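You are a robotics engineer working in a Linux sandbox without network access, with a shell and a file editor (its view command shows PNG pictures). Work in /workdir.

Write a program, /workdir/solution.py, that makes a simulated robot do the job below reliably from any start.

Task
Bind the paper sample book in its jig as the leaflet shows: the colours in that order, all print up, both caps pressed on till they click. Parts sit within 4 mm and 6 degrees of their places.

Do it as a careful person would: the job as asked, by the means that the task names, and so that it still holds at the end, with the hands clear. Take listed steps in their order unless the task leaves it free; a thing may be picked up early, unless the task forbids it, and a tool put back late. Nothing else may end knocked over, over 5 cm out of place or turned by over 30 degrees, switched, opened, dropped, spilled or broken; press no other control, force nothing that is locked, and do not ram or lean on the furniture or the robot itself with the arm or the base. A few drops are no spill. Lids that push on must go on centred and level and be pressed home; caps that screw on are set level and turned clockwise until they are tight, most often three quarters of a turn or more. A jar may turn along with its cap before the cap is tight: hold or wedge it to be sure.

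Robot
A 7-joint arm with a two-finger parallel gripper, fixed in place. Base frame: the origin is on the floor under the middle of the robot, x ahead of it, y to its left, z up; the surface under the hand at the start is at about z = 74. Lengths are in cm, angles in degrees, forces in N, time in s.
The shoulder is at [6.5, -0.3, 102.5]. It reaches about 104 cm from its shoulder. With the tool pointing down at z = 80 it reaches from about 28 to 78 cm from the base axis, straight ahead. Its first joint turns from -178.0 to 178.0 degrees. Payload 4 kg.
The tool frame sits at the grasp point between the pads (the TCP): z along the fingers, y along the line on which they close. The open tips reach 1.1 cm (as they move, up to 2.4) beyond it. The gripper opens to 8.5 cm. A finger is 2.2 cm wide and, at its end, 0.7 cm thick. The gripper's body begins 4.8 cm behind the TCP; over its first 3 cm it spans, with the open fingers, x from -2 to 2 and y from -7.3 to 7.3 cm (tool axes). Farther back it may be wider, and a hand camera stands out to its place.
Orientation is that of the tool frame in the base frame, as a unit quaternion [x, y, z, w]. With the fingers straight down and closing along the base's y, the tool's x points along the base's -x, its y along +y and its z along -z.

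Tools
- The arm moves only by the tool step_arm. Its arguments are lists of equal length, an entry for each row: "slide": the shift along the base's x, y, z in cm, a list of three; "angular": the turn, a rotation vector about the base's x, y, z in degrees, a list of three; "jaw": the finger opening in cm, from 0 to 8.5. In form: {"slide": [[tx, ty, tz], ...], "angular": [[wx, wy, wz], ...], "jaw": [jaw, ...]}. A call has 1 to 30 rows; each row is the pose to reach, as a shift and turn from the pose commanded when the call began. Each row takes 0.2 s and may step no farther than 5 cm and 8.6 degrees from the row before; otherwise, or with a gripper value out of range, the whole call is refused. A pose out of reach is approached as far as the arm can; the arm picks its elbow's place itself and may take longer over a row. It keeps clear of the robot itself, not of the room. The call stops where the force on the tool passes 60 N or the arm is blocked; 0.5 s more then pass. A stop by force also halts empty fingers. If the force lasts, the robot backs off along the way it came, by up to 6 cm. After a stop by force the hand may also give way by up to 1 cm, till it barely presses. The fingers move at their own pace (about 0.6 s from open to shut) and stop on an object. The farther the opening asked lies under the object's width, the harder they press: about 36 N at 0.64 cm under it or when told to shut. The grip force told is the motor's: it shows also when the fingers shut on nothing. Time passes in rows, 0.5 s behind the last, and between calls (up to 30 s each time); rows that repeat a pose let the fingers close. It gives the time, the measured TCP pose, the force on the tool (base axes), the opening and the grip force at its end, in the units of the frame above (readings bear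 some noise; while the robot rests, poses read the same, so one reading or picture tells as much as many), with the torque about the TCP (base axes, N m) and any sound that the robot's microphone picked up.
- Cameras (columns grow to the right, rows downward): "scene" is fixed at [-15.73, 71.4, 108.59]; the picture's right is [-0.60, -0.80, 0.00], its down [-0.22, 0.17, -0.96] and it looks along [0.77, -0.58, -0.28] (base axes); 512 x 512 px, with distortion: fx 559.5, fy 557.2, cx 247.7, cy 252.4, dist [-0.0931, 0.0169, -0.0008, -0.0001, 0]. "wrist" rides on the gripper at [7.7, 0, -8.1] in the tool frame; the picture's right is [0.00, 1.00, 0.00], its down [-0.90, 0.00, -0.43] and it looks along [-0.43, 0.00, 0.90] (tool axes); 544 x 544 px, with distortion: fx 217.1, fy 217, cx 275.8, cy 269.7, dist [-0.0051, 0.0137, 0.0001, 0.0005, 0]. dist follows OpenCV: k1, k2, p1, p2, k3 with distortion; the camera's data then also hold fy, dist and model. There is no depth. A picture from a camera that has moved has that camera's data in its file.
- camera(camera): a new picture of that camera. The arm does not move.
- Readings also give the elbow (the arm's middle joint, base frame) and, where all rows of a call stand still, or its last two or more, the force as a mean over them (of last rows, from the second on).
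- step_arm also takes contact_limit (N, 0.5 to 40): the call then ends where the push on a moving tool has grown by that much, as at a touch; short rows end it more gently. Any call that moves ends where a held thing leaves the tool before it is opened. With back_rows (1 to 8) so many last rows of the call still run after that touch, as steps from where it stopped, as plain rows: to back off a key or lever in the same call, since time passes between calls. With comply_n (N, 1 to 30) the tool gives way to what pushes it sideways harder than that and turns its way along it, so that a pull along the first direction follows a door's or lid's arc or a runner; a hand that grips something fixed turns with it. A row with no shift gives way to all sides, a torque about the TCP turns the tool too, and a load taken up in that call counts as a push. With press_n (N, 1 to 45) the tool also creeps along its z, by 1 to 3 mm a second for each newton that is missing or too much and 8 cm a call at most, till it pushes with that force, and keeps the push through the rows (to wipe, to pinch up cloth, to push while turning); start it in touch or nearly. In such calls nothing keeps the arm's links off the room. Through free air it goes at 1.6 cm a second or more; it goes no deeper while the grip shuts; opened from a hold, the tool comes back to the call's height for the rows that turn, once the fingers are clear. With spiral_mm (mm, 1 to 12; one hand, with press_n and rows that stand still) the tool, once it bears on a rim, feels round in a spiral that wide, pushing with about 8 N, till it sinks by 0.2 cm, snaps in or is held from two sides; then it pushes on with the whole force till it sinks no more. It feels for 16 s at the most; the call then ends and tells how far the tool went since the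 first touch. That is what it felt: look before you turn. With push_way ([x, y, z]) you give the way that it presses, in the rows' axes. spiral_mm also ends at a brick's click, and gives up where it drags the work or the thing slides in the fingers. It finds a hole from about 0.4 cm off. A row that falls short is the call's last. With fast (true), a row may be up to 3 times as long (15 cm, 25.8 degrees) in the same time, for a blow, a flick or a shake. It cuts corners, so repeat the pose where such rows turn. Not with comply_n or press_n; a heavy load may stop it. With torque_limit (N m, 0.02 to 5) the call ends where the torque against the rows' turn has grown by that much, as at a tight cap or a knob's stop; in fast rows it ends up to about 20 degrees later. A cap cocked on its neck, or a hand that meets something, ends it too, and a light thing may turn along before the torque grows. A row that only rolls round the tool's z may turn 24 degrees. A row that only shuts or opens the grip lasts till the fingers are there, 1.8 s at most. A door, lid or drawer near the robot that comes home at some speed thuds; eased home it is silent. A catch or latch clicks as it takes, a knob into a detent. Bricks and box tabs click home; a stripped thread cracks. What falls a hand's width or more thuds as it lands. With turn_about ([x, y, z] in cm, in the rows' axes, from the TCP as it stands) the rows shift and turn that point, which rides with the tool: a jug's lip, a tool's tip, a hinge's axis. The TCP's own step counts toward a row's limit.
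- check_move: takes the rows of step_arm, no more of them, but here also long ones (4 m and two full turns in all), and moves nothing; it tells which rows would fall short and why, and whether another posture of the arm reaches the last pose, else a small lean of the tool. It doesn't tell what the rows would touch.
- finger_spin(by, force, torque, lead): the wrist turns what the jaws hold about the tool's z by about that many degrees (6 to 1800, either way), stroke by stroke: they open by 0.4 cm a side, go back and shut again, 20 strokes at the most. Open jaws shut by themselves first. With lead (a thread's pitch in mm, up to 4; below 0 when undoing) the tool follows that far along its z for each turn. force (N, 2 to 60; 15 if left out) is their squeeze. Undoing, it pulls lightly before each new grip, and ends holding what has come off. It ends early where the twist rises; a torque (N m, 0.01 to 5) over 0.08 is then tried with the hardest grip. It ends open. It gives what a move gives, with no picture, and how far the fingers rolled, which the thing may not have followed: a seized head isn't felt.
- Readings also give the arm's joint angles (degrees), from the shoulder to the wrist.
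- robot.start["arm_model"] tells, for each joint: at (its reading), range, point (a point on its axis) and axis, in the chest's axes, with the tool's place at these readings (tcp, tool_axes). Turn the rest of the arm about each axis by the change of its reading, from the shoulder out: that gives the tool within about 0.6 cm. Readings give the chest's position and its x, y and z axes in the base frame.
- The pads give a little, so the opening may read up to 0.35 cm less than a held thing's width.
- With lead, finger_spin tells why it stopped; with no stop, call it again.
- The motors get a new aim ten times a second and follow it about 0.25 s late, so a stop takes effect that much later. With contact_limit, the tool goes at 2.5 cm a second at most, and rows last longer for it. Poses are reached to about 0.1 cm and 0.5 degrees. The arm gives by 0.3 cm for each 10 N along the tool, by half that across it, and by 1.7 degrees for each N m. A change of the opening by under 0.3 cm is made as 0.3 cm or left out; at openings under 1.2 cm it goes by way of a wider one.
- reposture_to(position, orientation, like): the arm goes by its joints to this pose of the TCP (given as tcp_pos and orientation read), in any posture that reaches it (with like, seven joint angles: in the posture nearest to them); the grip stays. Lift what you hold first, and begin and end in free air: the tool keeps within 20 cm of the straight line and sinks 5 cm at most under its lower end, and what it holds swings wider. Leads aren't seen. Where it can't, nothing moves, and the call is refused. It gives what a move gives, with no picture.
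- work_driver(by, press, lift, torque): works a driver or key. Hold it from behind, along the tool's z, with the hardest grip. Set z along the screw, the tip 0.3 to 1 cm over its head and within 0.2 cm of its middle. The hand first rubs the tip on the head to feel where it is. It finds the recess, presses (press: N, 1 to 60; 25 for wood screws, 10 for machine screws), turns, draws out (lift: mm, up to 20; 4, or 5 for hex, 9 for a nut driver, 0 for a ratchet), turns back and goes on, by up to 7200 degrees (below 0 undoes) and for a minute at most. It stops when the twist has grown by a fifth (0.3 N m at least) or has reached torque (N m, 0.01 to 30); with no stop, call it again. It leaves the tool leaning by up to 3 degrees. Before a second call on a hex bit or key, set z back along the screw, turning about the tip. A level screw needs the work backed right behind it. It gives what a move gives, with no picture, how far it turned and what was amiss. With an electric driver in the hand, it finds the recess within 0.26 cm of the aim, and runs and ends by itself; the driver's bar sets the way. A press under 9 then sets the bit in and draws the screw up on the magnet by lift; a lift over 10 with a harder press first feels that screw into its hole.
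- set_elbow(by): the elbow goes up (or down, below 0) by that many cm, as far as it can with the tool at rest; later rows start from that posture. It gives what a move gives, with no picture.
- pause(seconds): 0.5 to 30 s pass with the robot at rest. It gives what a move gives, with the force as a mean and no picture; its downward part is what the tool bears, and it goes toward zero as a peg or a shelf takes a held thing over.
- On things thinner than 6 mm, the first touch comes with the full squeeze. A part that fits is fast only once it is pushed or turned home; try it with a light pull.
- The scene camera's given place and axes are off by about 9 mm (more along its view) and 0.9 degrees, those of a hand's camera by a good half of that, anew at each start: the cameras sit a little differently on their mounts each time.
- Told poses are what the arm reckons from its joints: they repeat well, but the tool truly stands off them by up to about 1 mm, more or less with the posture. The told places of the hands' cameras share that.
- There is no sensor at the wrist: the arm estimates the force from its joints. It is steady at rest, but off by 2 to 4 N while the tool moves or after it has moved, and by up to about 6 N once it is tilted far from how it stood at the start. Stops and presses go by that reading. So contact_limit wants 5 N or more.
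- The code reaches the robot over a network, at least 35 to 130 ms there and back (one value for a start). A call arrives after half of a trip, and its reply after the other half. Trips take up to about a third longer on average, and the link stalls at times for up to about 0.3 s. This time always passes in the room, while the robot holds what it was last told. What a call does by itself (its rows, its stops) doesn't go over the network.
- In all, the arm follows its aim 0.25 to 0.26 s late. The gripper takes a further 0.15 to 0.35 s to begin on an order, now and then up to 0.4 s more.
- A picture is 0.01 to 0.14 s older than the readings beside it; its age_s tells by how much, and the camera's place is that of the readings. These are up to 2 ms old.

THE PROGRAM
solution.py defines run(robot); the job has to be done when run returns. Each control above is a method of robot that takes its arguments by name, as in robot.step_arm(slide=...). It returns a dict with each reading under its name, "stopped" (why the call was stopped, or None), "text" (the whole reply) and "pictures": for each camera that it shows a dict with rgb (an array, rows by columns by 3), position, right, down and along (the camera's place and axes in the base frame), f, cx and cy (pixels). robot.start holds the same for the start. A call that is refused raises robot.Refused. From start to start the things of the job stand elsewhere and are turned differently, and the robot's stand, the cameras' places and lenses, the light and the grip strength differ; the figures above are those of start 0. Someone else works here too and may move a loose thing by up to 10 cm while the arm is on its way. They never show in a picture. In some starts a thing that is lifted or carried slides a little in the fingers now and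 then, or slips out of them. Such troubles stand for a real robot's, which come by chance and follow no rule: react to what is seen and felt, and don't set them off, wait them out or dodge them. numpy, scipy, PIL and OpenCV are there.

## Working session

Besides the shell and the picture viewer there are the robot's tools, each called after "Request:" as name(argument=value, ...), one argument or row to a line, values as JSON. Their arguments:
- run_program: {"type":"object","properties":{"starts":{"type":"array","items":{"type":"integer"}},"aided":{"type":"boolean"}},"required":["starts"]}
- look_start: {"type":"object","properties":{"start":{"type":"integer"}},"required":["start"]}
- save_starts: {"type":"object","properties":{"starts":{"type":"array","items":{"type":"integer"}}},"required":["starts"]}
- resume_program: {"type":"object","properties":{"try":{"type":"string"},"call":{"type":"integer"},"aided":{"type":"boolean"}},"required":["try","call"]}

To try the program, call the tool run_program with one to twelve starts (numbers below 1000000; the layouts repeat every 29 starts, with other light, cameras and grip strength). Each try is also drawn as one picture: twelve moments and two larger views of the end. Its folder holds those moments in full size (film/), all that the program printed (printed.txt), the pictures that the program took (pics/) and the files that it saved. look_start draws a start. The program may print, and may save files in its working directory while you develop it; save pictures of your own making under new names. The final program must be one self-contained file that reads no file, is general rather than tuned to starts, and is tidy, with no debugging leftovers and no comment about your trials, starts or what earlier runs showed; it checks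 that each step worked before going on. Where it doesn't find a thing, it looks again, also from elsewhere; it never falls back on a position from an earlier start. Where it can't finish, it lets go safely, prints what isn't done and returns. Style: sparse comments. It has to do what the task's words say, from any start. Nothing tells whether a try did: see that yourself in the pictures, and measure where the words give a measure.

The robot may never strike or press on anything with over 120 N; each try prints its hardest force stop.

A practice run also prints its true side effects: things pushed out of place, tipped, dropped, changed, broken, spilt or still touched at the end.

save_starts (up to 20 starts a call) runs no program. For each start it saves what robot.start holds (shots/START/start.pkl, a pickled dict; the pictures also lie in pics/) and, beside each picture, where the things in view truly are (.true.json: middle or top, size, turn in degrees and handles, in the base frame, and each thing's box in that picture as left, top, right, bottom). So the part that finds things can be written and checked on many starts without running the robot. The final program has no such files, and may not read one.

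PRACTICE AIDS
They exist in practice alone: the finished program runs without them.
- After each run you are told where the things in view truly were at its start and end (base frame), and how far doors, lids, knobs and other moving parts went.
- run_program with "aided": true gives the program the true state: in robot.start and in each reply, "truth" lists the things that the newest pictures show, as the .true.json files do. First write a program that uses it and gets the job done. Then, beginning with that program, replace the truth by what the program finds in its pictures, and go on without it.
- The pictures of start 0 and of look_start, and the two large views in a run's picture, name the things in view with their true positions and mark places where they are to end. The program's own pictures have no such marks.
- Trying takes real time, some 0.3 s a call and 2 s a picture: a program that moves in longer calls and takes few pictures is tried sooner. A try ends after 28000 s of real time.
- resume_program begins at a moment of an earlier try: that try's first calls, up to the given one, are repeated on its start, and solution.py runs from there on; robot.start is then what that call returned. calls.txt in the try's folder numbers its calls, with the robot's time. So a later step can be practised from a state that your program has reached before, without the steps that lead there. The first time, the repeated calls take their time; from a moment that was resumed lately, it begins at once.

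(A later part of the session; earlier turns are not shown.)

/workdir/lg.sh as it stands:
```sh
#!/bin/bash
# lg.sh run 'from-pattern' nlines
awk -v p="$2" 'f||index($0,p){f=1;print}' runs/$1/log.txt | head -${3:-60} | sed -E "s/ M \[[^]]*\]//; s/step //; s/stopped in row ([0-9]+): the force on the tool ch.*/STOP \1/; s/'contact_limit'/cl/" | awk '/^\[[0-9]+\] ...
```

```bash
cd /workdir && F='^\[[0-9]*\]  '; ./lg.sh 015_start0 "=== done black" 200 | grep -v "$F" | cut -c1-150; echo; ./lg.sh 015_start5 "=== done black" 300 | grep -v "$F" | grep -v confirm | cut -c1-150; echo;  ./lg.sh 015_start8 "=== done black" 30 | grep -v "$F" | cut -c1-150; grep -h "post shares\|^insert\|held .* post" runs/015*/log.txt | cut -c1-150
```

```text
=== done black
=== begin first cap 450
s109 [455]  596.6 [73.73, -14.3, 88.61] yaw -87.9 tilt 27.9 F [-0.9, -1.0, 1.1] w 8.51 0.0  
s110 [459]  602.4 [67.69, -19.84, 88.58] yaw -18.0 tilt 15.0 F [-1.7, -1.6, 0.6] w 8.51 0.2  
s111 cap shares [0.83 0.87 0.5  0.44 0.39 0.5  0.42 0.62 0.44 0.47 0.57 0.53 0.44 0.57] [ 74.2  -21.85  74.42] [ 0.05 -0.07 -1.  ]
bore [np.float32(-0.4013998), 0.15] True [ 74.18 -21.82  74.63] [-0.  0.  1.] 0.7416666666666667
s112 confirm first cap [ 74.18 -21.84  74.63] [-0.01 -0.03 -0.  ] [-0.32  0.07 -0.  ] 0.75
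s113 confirm first cap [ 74.15 -21.84  74.63] [-0.03  0.   -0.  ] [-0.02  0.09 -0.  ] 0.72
[470] {cl: 8} 617.0 [73.76, -22.21, 76.67] yaw 42.2 tilt -0.3 F [-0.7, -1.1, 2.2] w 2.39 0.1  
s114 held first cap [0.58 0.05 2.06] [ 0.04  0.05 -0.01] [-0.    0.19  0.  ] 0.9
s115 held first cap [0.57 0.08 2.06] [-0.02  0.02 -0.  ] [-0.    0.01  0.  ] 0.91
stub [ 0.05  0.01 -0.2 ] 0.9
[483] {cl: 6} 634.0 [51.94, 22.37, 87.12] yaw 26.1 tilt -0.2 F [-1.3, -1.5, 1.0] w 1.6 36.0 STOP 6
cap z 0.64019582417599
s116 held first cap [0.58 0.06 2.05] [ 0.01 -0.02 -0.01] [0.   0.19 0.  ] 1.0
[485] {cl: 12} 636.1 [51.94, 22.39, 87.1] yaw 26.1 tilt -0.2 F [-1.3, -0.3, 1.0] w 1.6 35.8 STOP 7
cap z 0.6177498432980144
[487] {cl: 18} 640.3 [51.97, 22.38, 86.44] yaw 26.1 tilt 0.2 F [0.2, -1.3, 2.5] w 1.6 36.4 STOP 13
cap z -0.02894385603030969
[489] {cl: 25} 644.6 [52.14, 22.36, 86.04] yaw 25.8 tilt 0.8 F [-2.4, 1.3, 5.1] w 1.56 36.0 STOP 14
cap z -0.4213594294689358
s117   searched 0.73 0.87
held first cap [0.44 0.04 1.97] [-0.14 -0.02 -0.08] [  0.   -12.37  -0.  ] 0.87
s118 confirm first cap [52.4  22.38 84.23] [-0.03 -0.03  0.01] [ 0.52 -0.2   0.  ] 0.85
[498] {cl: 10} 655.1 [52.53, 22.49, 87.44] yaw 29.9 tilt 0.1 F [-3.4, -2.3, 4.2] w 0.0 26.0 STOP 9
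cap top 0.5719371621406992 False
[499] {cl: 25} 658.4 [52.7, 22.56, 87.3] yaw 29.9 tilt 0.4 F [-2.4, -1.7, 6.0] w 0.0 26.0 STOP 14
=== done first cap
=== begin second cap 501
s119 [505]  667.4 [64.72, 6.33, 88.55] yaw -70.0 tilt 17.7 F [-2.2, -0.9, 2.0] w 8.51 0.0  
s120 [509]  673.2 [60.4, -0.09, 88.54] yaw 0.0 tilt 14.8 F [-1.4, -0.8, 1.1] w 8.51 0.0  
s121 cap shares [0.82 0.82 0.54 0.55 0.59 0.5  0.57 0.53 0.57 0.48 0.54 0.52 0.42 0.54] [67.1  -0.04 75.82] [0.04 0.01 1.  ]
bore [np.float32(-0.3599776), 0.15] True [67.1  -0.04 75.83] [ 0. -0.  1.] 0.8166666666666667
s122 confirm second cap [67.07 -0.05 75.83] [-0.02 -0.    0.  ] [ 0.07 -0.13 -0.  ] 0.8
s123 confirm second cap [67.11  0.03 75.83] [ 0.04  0.08 -0.  ] [0.05 0.02 0.  ] 0.41
second cap: the second cap is not where it was
s124 [520]  686.5 [66.91, -0.09, 91.56] yaw 44.9 tilt -0.3 F [-2.3, 0.5, 2.4] w 3.15 0.1  
s125 [524]  693.5 [64.62, 6.39, 88.54] yaw -69.9 tilt 17.5 F [-0.7, -1.7, 1.6] w 8.51 0.0  
s126 [528]  699.3 [60.33, -0.11, 88.58] yaw -0.1 tilt 14.6 F [-1.5, -0.2, 0.7] w 8.51 0.1  
s127 [532]  705.6 [64.28, -7.27, 88.51] yaw 69.9 tilt 27.9 F [-0.1, 0.8, 1.4] w 8.51 0.0  
s128 [536]  712.6 [62.21, 12.81, 88.55] yaw -69.9 tilt 37.5 F [-3.4, -2.6, 1.2] w 8.51 0.0  
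s129 [539]  718.7 [62.18, -13.0, 88.5] yaw 70.0 tilt 37.9 F [-2.0, 0.0, 0.7] w 8.51 0.1  
s130 [542]  720.8 [62.18, -13.0, 88.5] yaw 69.9 tilt 37.8 F [-2.1, 0.3, 0.6] w 8.51 0.1  
s131 [546]  729.5 [69.25, 13.74, 88.57] yaw -64.0 tilt 27.7 F [-1.4, 0.5, 0.0] w 8.51 0.0  
s132 [550]  735.3 [65.87, 6.22, 88.55] yaw 5.9 tilt 14.6 F [-2.9, 0.9, 0.6] w 8.51 0.0  
s133 cap shares [0.74 0.72 0.6  0.55 0.48 0.49 0.53 0.5  0.56 0.48 0.4  0.6  0.59 0.49] [72.57  7.05 75.87] [0.   0.03 1.  ]
bore [np.float32(-0.3549564), 0.15] True [72.58  7.05 75.84] [0. 0. 1.] 0.75
s134 confirm second cap [72.53  7.06 75.85] [-0.05  0.01  0.  ] [-0.11 -0.38  0.  ] 0.9
s135 confirm second cap [72.56  7.03 75.85] [ 0.04 -0.03  0.  ] [-0.28 -0.01 -0.  ] 0.85
[561] {cl: 8} 751.2 [72.41, 7.04, 77.76] yaw -23.8 tilt 0.0 F [-0.2, -0.3, 2.8] w 3.23 0.0  
s136 held second cap [0.12 0.   1.93] [-0.02  0.   -0.01] [-0.   -0.01  0.  ] 1.0
s137 held second cap [0.13 0.05 1.93] [ 0.01  0.05 -0.  ] [-0.   -0.07  0.  ] 0.85
stub [ 0.01 -0.   -0.2 ] 1.0
[574] {cl: 6} 767.3 [55.77, 22.04, 86.36] yaw 23.7 tilt -0.5 F [-0.6, -1.3, 2.6] w 1.56 36.0 STOP 10
cap z 0.010742298503160441
s138 held second cap [0.13 0.05 1.93] [-0.  0. -0.] [-0.    0.02  0.  ] 0.95
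[576] {cl: 12} 769.4 [55.8, 22.07, 86.35] yaw 23.7 tilt -0.0 F [-0.4, -1.5, 2.8] w 1.56 35.7 STOP 7
cap z 0.014319868130243663
[578] {cl: 18} 772.8 [55.86, 22.11, 86.33] yaw 23.7 tilt -0.2 F [-1.1, -1.8, 5.3] w 1.56 36.2 STOP 9
cap z 0.004536397291147409
[580] {cl: 25} 777.3 [55.98, 22.12, 86.0] yaw 23.7 tilt 0.2 F [-2.9, -2.1, 3.3] w 1.56 35.7 STOP 15
cap z -0.3444363444866809
s139   searched 0.34 0.85
held second cap [0.03 0.04 1.72] [-0.1  -0.01 -0.2 ] [ 0.  0. -0.] 0.85
s140 confirm second cap [55.79 22.   84.22] [ 0.    0.01 -0.  ] [ 0.36  0.15 -0.  ] 1.0
[589] {cl: 10} 788.2 [56.01, 22.06, 87.26] yaw 29.8 tilt 0.2 F [-2.9, -0.1, 7.4] w 0.0 25.7  
cap top 0.3919371621406924 True
=== done second cap
finished
lens [-0.13  0.49 -0.06  0.76  0.41  0.28  0.36 -0.07 -0.22] floor 74.0180628378593

=== done black
=== begin first cap 418
s101 [422]  562.1 [59.23, 4.57, 88.67] yaw -72.5 tilt 27.9 F [-0.4, 2.1, -2.3] w 8.53 0.0  
s102 [426]  567.9 [54.82, -2.4, 88.62] yaw -2.8 tilt 14.9 F [2.1, 1.5, -0.3] w 8.53 0.2  
s103 cap shares [0.56 0.48 0.37 0.69 0.48 0.32 0.49 0.41 0.33 0.78 0.68 0.41 0.42 0.44] [61.46 -2.66 74.87] [-0.79 -0.6   0.07]
s104 bore [np.float64(0.1), np.float32(0.58852667)] True [61.51 -2.65 74.82] [-0.76 -0.65  0.  ] 0.70625
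[441] {cl: 8} 589.2 [60.65, -3.34, 76.67] yaw 40.7 tilt 53.6 F [1.5, 1.7, 2.7] w 3.2 0.0  
s107 held first cap [-0.8   0.02  1.92] [-0.04  0.02 -0.01] [ 0.   -0.72 -0.  ] 0.91
[449] {cl: 6} 607.2 [20.39, 52.19, 77.85] yaw 45.1 tilt -34.4 F [-1.1, 2.0, -0.6] w 1.56 42.1 STOP 9
s108 [456]  618.7 [11.58, 50.19, 88.6] yaw 5.6 tilt 28.1 F [0.8, 2.5, -0.7] w 8.53 0.1  
s109 [460]  624.5 [17.51, 44.53, 88.61] yaw 75.5 tilt 15.0 F [1.7, 1.6, -1.5] w 8.53 0.1  
s110 cap shares [0.9  0.92 0.56 0.59 0.78 0.53 0.53 0.62 0.59 0.52 0.7  0.65 0.58 0.53] [19.06 50.94 75.56] [-0.08  0.05 -1.  ]
bore [np.float32(-0.35755748), 0.15] True [19.05 50.94 75.81] [0. 0. 1.] 0.8833333333333333
[471] {cl: 8} 640.0 [18.95, 50.54, 77.97] yaw 75.7 tilt 12.2 F [0.3, 1.8, 1.5] w 3.28 0.1  
s113 held first cap [-0.12  0.08  2.23] [-0.04  0.08  0.  ] [ 0.   -0.43  0.  ] 0.9
s114 held first cap [-0.04  0.07  2.23] [ 0.08 -0.02  0.  ] [0.   0.17 0.  ] 0.96
stub [ 0.01  0.06 -0.2 ] 0.9333333333333333
[481] {cl: 6} 654.0 [61.63, 42.73, 86.6] yaw 37.4 tilt 12.4 F [-0.7, 2.3, 4.6] w 1.59 41.9  
cap z 0.0035824895632856624
s115 held first cap [-0.08  0.04  2.23] [-0.04 -0.02 -0.01] [0.  0.3 0. ] 0.96
[483] {cl: 12} 657.0 [61.79, 42.87, 86.62] yaw 37.4 tilt 13.3 F [-1.7, 1.1, 2.6] w 1.59 41.6 STOP 12
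cap z 0.028387049816757326
[485] {cl: 18} 661.4 [61.99, 43.08, 86.5] yaw 37.6 tilt 14.4 F [-1.0, -0.9, 2.4] w 1.56 42.2 STOP 14
cap z -0.07277909227464363
[487] {cl: 25} 666.5 [62.54, 43.66, 86.18] yaw 37.6 tilt 16.4 F [-1.0, 0.8, 23.9] w 1.56 41.4  ['heard: snap']
cap z -0.38528655151684177
s116   searched 0.42 0.86
held first cap [-0.36  0.04  2.46] [-0.28  0.    0.23] [  0.   -12.02  -0.  ] 0.86
[496] {cl: 10} 679.0 [61.82, 42.83, 87.23] yaw 30.0 tilt 0.4 F [-0.3, 1.7, 5.7] w 0.0 32.2  
cap top 0.37453714784058434 True
=== done first cap
=== begin second cap 497
s118 [501]  687.7 [27.7, 27.59, 88.52] yaw -30.1 tilt 28.1 F [0.7, 2.3, -1.2] w 8.53 0.0  
s119 [505]  693.5 [30.03, 20.12, 88.5] yaw 39.6 tilt 5.2 F [-0.4, 2.2, -2.2] w 8.53 0.1  
s120 cap shares [0.94 0.78 0.44 0.44 0.41 0.42 0.51 0.5  0.52 0.5  0.41 0.41 0.46 0.43] [34.33 23.78 74.92] [ 0.01 -0.02  1.  ]
bore [np.float32(0.47271258), 0.15] True [34.33 23.78 74.64] [-0.  0. -1.] 0.9583333333333334
[516] {cl: 8} 711.1 [35.1, 24.99, 76.53] yaw -125.1 tilt 55.1 F [-1.7, 0.2, -2.4] w 3.25 0.0  
s123   searched 0.76 0.97
held second cap [-1.02 -0.04  2.91] [-0.29 -0.04  0.65] [ 0.   12.26  0.  ] 0.97
second cap: there is no place to set the cap down
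[523] {cl: 6} 722.0 [35.03, 24.93, 77.04] yaw -124.8 tilt 42.9 F [-0.7, 2.4, -1.5] w 1.52 41.4  
s124 [527]  727.0 [35.02, 24.98, 91.52] yaw -124.8 tilt 42.9 F [-0.5, 1.4, -3.8] w 2.4 0.1  
s125 [532]  742.0 [27.8, 27.83, 88.54] yaw -30.0 tilt 28.0 F [0.7, 2.1, -2.5] w 8.53 0.0  
s126 [536]  747.8 [30.09, 20.31, 88.52] yaw 39.9 tilt 5.3 F [-0.4, 2.5, -2.0] w 8.53 0.1  
s127 cap shares [0.92 0.93 0.46 0.44 0.46 0.38 0.49 0.59 0.42 0.44 0.39 0.4  0.49 0.57] [34.58 24.2  74.71] [ 0.03 -0.03 -1.  ]
bore [np.float32(0.4880895), 0.15] True [34.57 24.21 74.65] [ 0. -0. -1.] 0.9333333333333333
[547] {cl: 8} 765.2 [35.4, 25.36, 76.65] yaw -125.0 tilt 55.3 F [-0.8, 1.1, 2.8] w 2.36 0.0  
s130   searched 0.72 1.0
held second cap [-0.99 -0.04  2.71] [-0.2  -0.04  0.42] [ 0.   12.77  0.  ] 1.0
second cap: there is no place to set the cap down
[554] {cl: 6} 776.0 [35.24, 25.22, 76.94] yaw -124.8 tilt 42.7 F [-0.2, 1.1, -1.4] w 1.52 42.2  
s131 [558]  781.0 [35.28, 25.28, 91.5] yaw -124.8 tilt 42.7 F [-1.0, 1.5, -3.3] w 2.4 0.0  
s132 [563]  796.5 [28.12, 28.13, 88.51] yaw -29.8 tilt 27.9 F [0.1, 2.5, -2.0] w 8.53 0.0  
s133 [567]  802.4 [30.31, 20.69, 88.49] yaw 40.2 tilt 5.1 F [0.9, 2.8, -0.6] w 8.53 0.1  
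s134 cap shares [0.93 0.92 0.57 0.43 0.47 0.47 0.52 0.53 0.41 0.53 0.42 0.52 0.56 0.58] [34.83 24.51 75.  ] [0.04 0.04 1.  ]
bore [np.float32(0.41856232), 0.15] True [34.83 24.51 74.64] [ 0.  0. -1.] 0.85
[578] {cl: 8} 819.8 [35.66, 25.65, 76.94] yaw -124.9 tilt 55.5 F [-1.1, 1.7, 0.3] w 2.36 0.0 STOP 7
second cap: something is in the way of the fingers at the second cap
s137 [580]  821.4 [35.56, 25.53, 89.58] yaw -124.9 tilt 55.2 F [-0.1, 2.4, -3.2] w 2.4 0.1  ['out of reach, approached as far as the arm can: row 5 (r
FAILED the arm did not get there (out of reach)
lens [-0.07  0.37 -0.49  0.1  -0.05  0.46 -0.14 -0.01 -0.41] floor 74.00546285215941

=== done black
=== begin first cap 428
s101 [432]  563.9 [72.36, 32.77, 88.6] yaw -27.4 tilt 27.8 F [0.1, 2.1, -0.5] w 8.51 0.1  
s102 [436]  569.1 [73.02, 26.78, 88.65] yaw 21.9 tilt 14.9 F [-2.7, 0.0, -1.1] w 8.51 0.1  
s103 cap shares [0.48 0.41 0.37 0.75 0.73 0.3  0.38 0.47 0.31 0.68 0.66 0.32 0.42 0.41] [79.11 29.37 74.74] [0.79 0.6  0.09]
s104 bore [np.float64(0.1), np.float32(0.36190194)] True [79.1  29.38 74.79] [0.79 0.62 0.  ] 0.68125
first cap: there is no way to grip the first cap
s105 [445]  580.9 [71.19, 23.34, 91.67] yaw 37.1 tilt 44.9 F [-1.6, 1.2, -0.8] w 8.51 0.2  
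s106 [449]  587.0 [72.34, 32.85, 88.65] yaw -27.3 tilt 27.9 F [-2.5, 1.6, -1.3] w 8.51 0.1  
s107 [453]  592.2 [72.99, 26.91, 88.59] yaw 21.8 tilt 14.9 F [-0.9, 1.5, -1.1] w 8.51 0.0  
post shares [0.9  0.52 0.5  0.49 0.41 0.9  0.49 0.54 0.52 0.49 0.37 0.51 0.47 0.52 0.45] [62.35  0.02 75.23] [-0.  0.  1.]
post shares [0.93 0.49 0.54 0.5  0.44 0.86 0.48 0.48 0.5  0.38 0.46 0.41 0.41 0.47 0.48] [66.58 -4.23 75.23] [-0.  0.  1.]
held first post [0.05 0.05 7.18] [-0.    0.05  0.01] [ 0.11 -0.03 -0.  ] 0.74
held first post [-0.02  0.04  7.18] [-0.07 -0.01  0.  ] [ 0.73 -0.68 -0.  ] 0.96
held first post [-0.    0.02  7.24] [ 0.02 -0.02  0.01] [0.21 0.2  0.  ] 0.89
insert [0. 0. 0.] -0.6073096475425217
post shares [0.91 0.48 0.47 0.46 0.44 0.41 0.47 0.47 0.45 0.43] [62.35  0.03 75.21] [-0.   -0.01  1.  ]
held second post [-0.03  0.03  7.13] [-0.09  0.03  0.  ] [ 0.16 -0.87  0.  ] 0.77
held second post [-0.05  0.05  7.13] [-0.02  0.01  0.  ] [ 0.22 -0.2   0.  ] 0.89
held second post [-0.14  0.06  7.18] [-0.08  0.01  0.  ] [-0.01 -0.83  0.  ] 0.93
insert [0. 0. 0.] -0.6135942094555986
post shares [0.9  0.48 0.46 0.46 0.42 0.9  0.46 0.46 0.45 0.48] [59.49  9.94 75.22] [-0. -0.  1.]
held first post [ 0.79 -0.    7.07] [ 0.76 -0.   -0.06] [-0.05  8.1  -0.  ] 0.82
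held first post [-0.11 -0.02  7.14] [-0.9  -0.02  0.06] [ 0.14 -9.69 -0.01] 1.0
held first post [-0.09 -0.01  7.21] [0.02 0.01 0.01] [-0.09  0.25 -0.  ] 0.82
insert [0. 0. 0.] -0.5983319200567365
post shares [0.82 0.47 0.48 0.43 0.48] [55.23 14.18 75.23] [-0. -0.  1.]
held second post [-0.3   0.    7.15] [-0.23  0.   -0.01] [ 0.61 -2.73 -0.03] 0.85
held second post [-0.2   0.05  7.16] [0.1  0.05 0.01] [-0.15  0.97 -0.  ] 0.93
held second post [-0.19  0.06  7.24] [0.01 0.02 0.01] [-0.1   0.07 -0.  ] 0.9
insert [0. 0. 0.] -0.6156922843455988
post shares [0.94 0.43 0.43 0.43 0.32 0.41 0.35 0.37 0.31 0.3  0.89 0.43 0.47 0.47 0.36] [59.55  9.93 75.18] [-0.    0.01  1.  ]
held first post [0.61 0.05 7.1 ] [ 0.61  0.05 -0.04] [-0.33  6.56 -0.02] 0.84
held first post [-0.08  0.03  7.15] [-0.69 -0.02  0.05] [ 0.17 -7.68 -0.02] 1.0
held first post [-0.08  0.03  7.21] [-0.   -0.01  0.  ] [ 0.09 -0.01  0.  ] 0.83
insert [0. 0. 0.] -0.6030227962654777
post shares [0.89 0.38 0.4  0.43 0.35] [55.29 14.19 75.19] [-0.    0.01  1.  ]
held second post [-0.12  0.01  7.17] [-0.08  0.01  0.  ] [-0.17 -0.76 -0.  ] 0.72
held second post [-0.11 -0.03  7.17] [ 0.01 -0.03  0.  ] [0.24 0.08 0.  ] 0.95
held second post [-0.12 -0.01  7.23] [-0.01  0.01  0.01] [-0.13 -0.04 -0.  ] 0.89
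insert [0. 0. 0.] -0.5849566537661985
```

```bash
cd /workdir && ls && wc -l src/*.py && cat src/a_head.py src/d_arm.py
```

```text
__pycache__
ba.py
base.py
cam.py
capv.py
col.py
dev_hook.py
ed.py
exp
kin.py
lg.sh
mk.sh
mock.py
mont.py
off.py
pics
rs.py
runs
shots
sm.py
sn.py
solution.py
src
src_v1
start0
stats_.py
t1.py
t10.py
t2.py
t3.py
t4.py
t5.py
t6.py
t7.py
t8.py
t9.py
tab.py
v
  122 src/a_head.py
  267 src/b_view.py
  142 src/c_brass.py
  167 src/d_arm.py
   47 src/e_calib.py
  119 src/f_parts.py
  254 src/g_bench.py
  434 src/h_job.py
 1552 total
"""Binds the paper sample book: posts into the jig, ten leaves over them, two caps on top.

Lengths are in cm, angles in degrees. A pose is a pair (position, rotation matrix).
"""
from dataclasses import dataclass

import cv2
import numpy as np
from scipy.ndimage import gaussian_filter1d
from scipy.optimize import least_squares
from scipy.spatial.transform import Rotation

# The leaflet's order, from the bottom up, with each leaf's colour beside the tray's wood.
LEAVES = {
    'grey': (0.85, 0.88, 0.97), 'purple': (0.86, 0.66, 1.31), 'blue': (0.55, 0.91, 1.56),
    'green': (0.55, 1.04, 0.72), 'yellow': (1.33, 1.38, 0.67), 'orange': (1.29, 0.92, 0.51),
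    'red': (1.21, 0.46, 0.49), 'pink': (1.34, 0.98, 1.32), 'white': (1.42, 1.56, 1.84),
    'black': (0.39, 0.42, 0.49)}
WOOD = np.array([1.12, 1.0, 0.83])

BENCH_Z = 74.0
HOLE_X, HOLE_Y = 5.55, 1.7
POST_LENGTH, POST_RADIUS, TIP_RADIUS = 7.6, 0.3, 0.2
HEAD_RADIUS, HEAD_HEIGHT = 0.8, 0.6
CAP_RADIUS, CAP_HEIGHT = 0.8, 1.2
CAMERA_AT = np.array([7.7, 0.0, -8.1])
UP = np.array([0.0, 0.0, 1.0])
ATTEMPTS = 3


@dataclass(frozen=True)
class Plate:
    """A box with its origin in the middle of its top; its two holes, if any, are at the +x end."""
    length: float
    width: float
    height: float
    hole: float = 0.0


PAD = Plate(13.5, 5.6, 0.7, 0.36)
BOARD = Plate(13.5, 5.6, 0.3, 0.36)
JIG = Plate(18.0, 9.0, 2.2, 0.86)
TRAY = Plate(84.0, 32.0, 1.2)
RAIL = Plate(0.7, 9.5, 0.7)
HOLDER = Plate(2.8, 2.8, 0.7)
RAIL_X, SOCKET_DEPTH = 3.7, 0.6
HOLES = np.array([[HOLE_X, HOLE_Y, 0.0], [HOLE_X, -HOLE_Y, 0.0]])


class Trouble(Exception):
    """A step did not work."""


def plate_of(name):
    return BOARD if name in ('grey', 'black') else PAD


def unit(v):
    return v / np.linalg.norm(v, axis=-1, keepdims=True)


def turn(degrees):
    return cv2.Rodrigues(np.radians(np.array(degrees, float)))[0]


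def turn_of(R):
    return Rotation.from_matrix(R).as_rotvec(degrees=True)


def heading(yaw):
    return np.array([np.cos(np.radians(yaw)), np.sin(np.radians(yaw)), 0.0])


def yaw_of(v):
    return np.degrees(np.arctan2(v[1], v[0]))


def wrap(angle):
    return (angle + 180) % 360 - 180


def at_height(p, z):
    return np.array([p[0], p[1], z])


def gap(a, b):
    return np.hypot(a[0] - b[0], a[1] - b[1])


def compose(a, b):
    return a[0] + a[1] @ b[0], a[1] @ b[1]


def inverse(pose):
    return -pose[1].T @ pose[0], pose[1].T


def spot(pose, x=0.0, y=0.0, z=0.0):
    return pose[0] + pose[1] @ [x, y, z]


def covers(plate, pose, p, margin=0.0):
    x, y, _ = spot(inverse(pose), *p)
    return abs(x) < plate.length / 2 + margin and abs(y) < plate.width / 2 + margin


def angle_between(a, b):
    return np.degrees(np.arccos(np.clip(unit(a) @ unit(b), -1, 1)))


def tool_yaw(R):
    return yaw_of(np.cross(UP, R[:, 1]))


def tool_axes(yaw, tilt=0.0):
    """Fingers down with the camera on the side of yaw; a positive tilt raises the camera."""
    return turn([0, 0, yaw]) @ turn([0, -tilt, 0]) @ np.diag([1.0, -1.0, -1.0])


def tip_reach(opening):
    return np.interp(opening, [0, 1.7, 2.5, 4.0, 5.65, 7.05, 8.5], [2.45, 2.46, 2.42, 2.29, 2.02, 1.67, 1.13])



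WRIST, REACH = 30.95, 72.3


class Kinematics:
    def __init__(self, start):
        model = start['arm_model']
        self.at = np.array(model['at'], float)
        self.low, self.high = np.array(model['range'], float).T
        self.point = np.array(model['point'], float) + start['chest position']
        self.axis = unit(np.array(model['axis'], float))
        self.tcp = np.array(model['tcp'], float) + start['chest position']
        self.axes = Rotation.from_matrix(np.array(model['tool_axes'], float).T).as_matrix()
        self.shoulder = at_height(self.point[0], self.point[1][2])

    def forward(self, q):
        R, t, points, axes = np.eye(3), np.zeros(3), [], []
        for axis, point, angle in zip(self.axis, self.point, q - self.at):
            points.append(R @ point + t)
            axes.append(R @ axis)
            step = turn(axis * angle)
            t, R = t + R @ (point - step @ point), R @ step
        return R @ self.tcp + t, R @ self.axes, np.array(points), np.array(axes)

    def solve(self, p, R, q):
        free = [0, 1, 3, 4, 5, 6]
        for _ in range(40):
            tcp, tool, points, axes = self.forward(q)
            error = np.r_[p - tcp, 30 * cv2.Rodrigues(R @ tool.T)[0].ravel()]
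            if np.abs(error).max() < 0.01:
                return wrap(q)
            J = np.c_[np.cross(axes, tcp - points), 30 * axes].T[:, free]
            step = np.degrees(np.linalg.solve(J.T @ J + 0.5 * np.eye(6), J.T @ error))
            q[free] += step * min(1, 25 / np.abs(step).max())
        return None

    def posture(self, p, R):
        """An elbow-up posture for the pose, clear of the joints' ends, or None."""
        azimuth = yaw_of(p - WRIST * R[:, 2] - self.shoulder)
        roll = np.degrees(np.arctan2(-R[0, 1], R[1, 1])) - azimuth + 180
        for swing in (0, 20, -20, 40, -40, 60, -60, 80, -80):
            q = self.solve(p, R, np.array([azimuth + swing / 2, 35, swing, 75, 0, 70, roll], float))
            if q is None and swing == 0:
                return None
            if q is not None and q[3] > 13 and np.all((q > self.low + 12) & (q < self.high - 12)):
                return q
        return None


class Arm:
    """Keeps track of the commanded pose (p, R), which the rows of a call start from."""

    def __init__(self, robot):
        self.robot, self.reading = robot, robot.start
        self.kinematics = Kinematics(robot.start)
        self.p, self.R = self.pose
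        self.jaw = 8.5
        self.lens = np.zeros(9)
        self.clicked = False

    @property
    def pose(self):
        return np.array(self.reading['tcp_pos'], float), Rotation.from_quat(self.reading['orientation']).as_matrix()

    @property
    def opening(self):
        return self.reading['gripper_width']

    def wrist(self, p, R):
        return p - WRIST * R[:, 2] - self.kinematics.shoulder

    def azimuth(self, p):
        return yaw_of(p - self.kinematics.shoulder)

    def reaches(self, p, R, spare=0.0):
        return np.linalg.norm(self.wrist(p, R)) < REACH + 0.5 - spare and self.kinematics.posture(p, R) is not None

    def drawn_in(self, p, R):
        """p, shifted level towards the base as far as the arm's reach demands."""
        wrist = self.wrist(p, R)
        most = np.sqrt(max(REACH ** 2 - wrist[2] ** 2, 1))
        return p - at_height(wrist, 0) * max(0, 1 - most / np.hypot(*wrist[:2]))

    def follow(self, poses, jaw=None, **options):
        """Runs through the poses, a row each. Returns False where a touch that was asked for ends it."""
        self.jaw = self.jaw if jaw is None else jaw
        size = 30 if np.allclose(poses[0][1], poses[-1][1], atol=0.2) and len(poses) <= 30 else 24
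        for first in range(0, len(poses), size):
            rows = poses[first:first + size]
            self.reading = self.robot.step_arm(slide=[(p - self.p).tolist() for p, _ in rows],
                                               angular=[turn_of(R @ self.R.T).tolist() for _, R in rows],
                                               jaw=[float(self.jaw)] * len(rows), **options)
            text, stopped = self.reading['text'], self.reading['stopped']
            self.clicked |= any(line.startswith('heard') and ('snap' in line or 'click' in line) for line in text.splitlines())
            self.p, self.R = self.pose if stopped or 'out of reach' in text or 'press_n' in options else rows[-1]
            if stopped and 'left the tool' in stopped:
                raise Trouble('it slipped out of the fingers')
            if stopped and options:
                return False
            if stopped or ('press_n' not in options and np.linalg.norm(self.p - rows[-1][0]) > 1):
                raise Trouble(f'the arm did not get there ({stopped or "out of reach"})')
        return True

    def move(self, p=None, R=None, jaw=None, pace=3.0, hold=1, **options):
        """Moves in a straight line, by pace cm a row."""
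        shift = np.zeros(3) if p is None else p - self.p
        swing = np.zeros(3) if R is None else turn_of(R @ self.R.T)
        count = max(1, int(np.ceil(max(np.linalg.norm(shift) / pace, np.linalg.norm(swing) / 7))))
        shares = np.r_[np.arange(1, count + 1) / count, np.ones(hold)]
        return self.follow([(self.p + s * shift, turn(s * swing) @ self.R) for s in shares], jaw, **options)

    def settle(self, p, R, point):
        """Goes to the pose and takes out what remains of the error at a point of the tool frame."""
        self.move(p, R, pace=1.0)
        for _ in range(3):
            error = spot((p, R), *point) - spot(self.pose, *point)
            if np.hypot(*error[:2]) < 0.03:
                break
            self.move(self.p + 0.8 * at_height(error, 0))

    def touch(self, z, pace=0.25, force=6):
        """Goes down until z. Tells whether it met something on the way."""
        return not self.move(at_height(self.p, z), pace=pace, contact_limit=force)

    def grip(self, jaw):
        self.move(jaw=jaw, hold=3)

    def rise(self, z, pace=3.0):
        """Goes straight up to z, or as straight as the reach allows."""
        if z > self.p[2] + 0.05:
            heights = np.linspace(self.p[2], z, int((z - self.p[2]) / pace) + 2)[1:]
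            self.follow([(self.drawn_in(at_height(self.p, h), self.R), self.R) for h in np.r_[heights, z]])

    def arc(self, p, R):
        """The rows of a way round the base on which the last joint stays off its ends."""
        ends = []
        for at, axes in ((self.p, self.R), (p, R)):
            wrist, yaw = self.wrist(at, axes), tool_yaw(axes)
            ends.append([np.hypot(*wrist[:2]), yaw_of(wrist), at[2], wrap(yaw - yaw_of(wrist)), turn([0, 0, -yaw]) @ axes])
        (*start, lean), (*end, last_lean) = ends
        start[3] += 360 * round((self.reading['joint angles'][6] - start[3]) / 360)
        end[3] = min((r for r in end[3] + np.array([-360, 0, 360]) if abs(r) < 190), key=lambda r: abs(r - start[3]))
        tip = turn_of(last_lean @ lean.T)

        def pose_at(share):
            radius, azimuth, z, roll = np.add(start, share * np.subtract(end, start))
            axes = turn([0, 0, azimuth + roll]) @ turn(share * tip) @ lean
            at = at_height(self.kinematics.shoulder + radius * heading(azimuth) + WRIST * axes[:, 2], z)
            return self.drawn_in(at, axes), axes

        for count in range(1, 200):
            poses = [pose_at(share) for share in np.linspace(0, 1, count + 1)]
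            if all(np.linalg.norm(b[0] - a[0]) < 3.5 and np.linalg.norm(turn_of(b[1] @ a[1].T)) < 7
                   for a, b in zip(poses, poses[1:])):
                return poses[1:] + poses[-1:]

    def travel(self, p, R, safe_z, jaw=None):
        """Goes to the pose with the TCP at safe_z or higher on the way across."""
        self.rise(safe_z)
        self.follow(self.arc(at_height(p, max(p[2], safe_z)), R), jaw)
        if p[2] < safe_z - 0.05:
            self.move(self.drawn_in(p, R))

    def look(self):
        picture = self.robot.camera(camera='wrist')['pictures']['wrist']
        return View(picture, self.lens, self.pose, self.opening)
```

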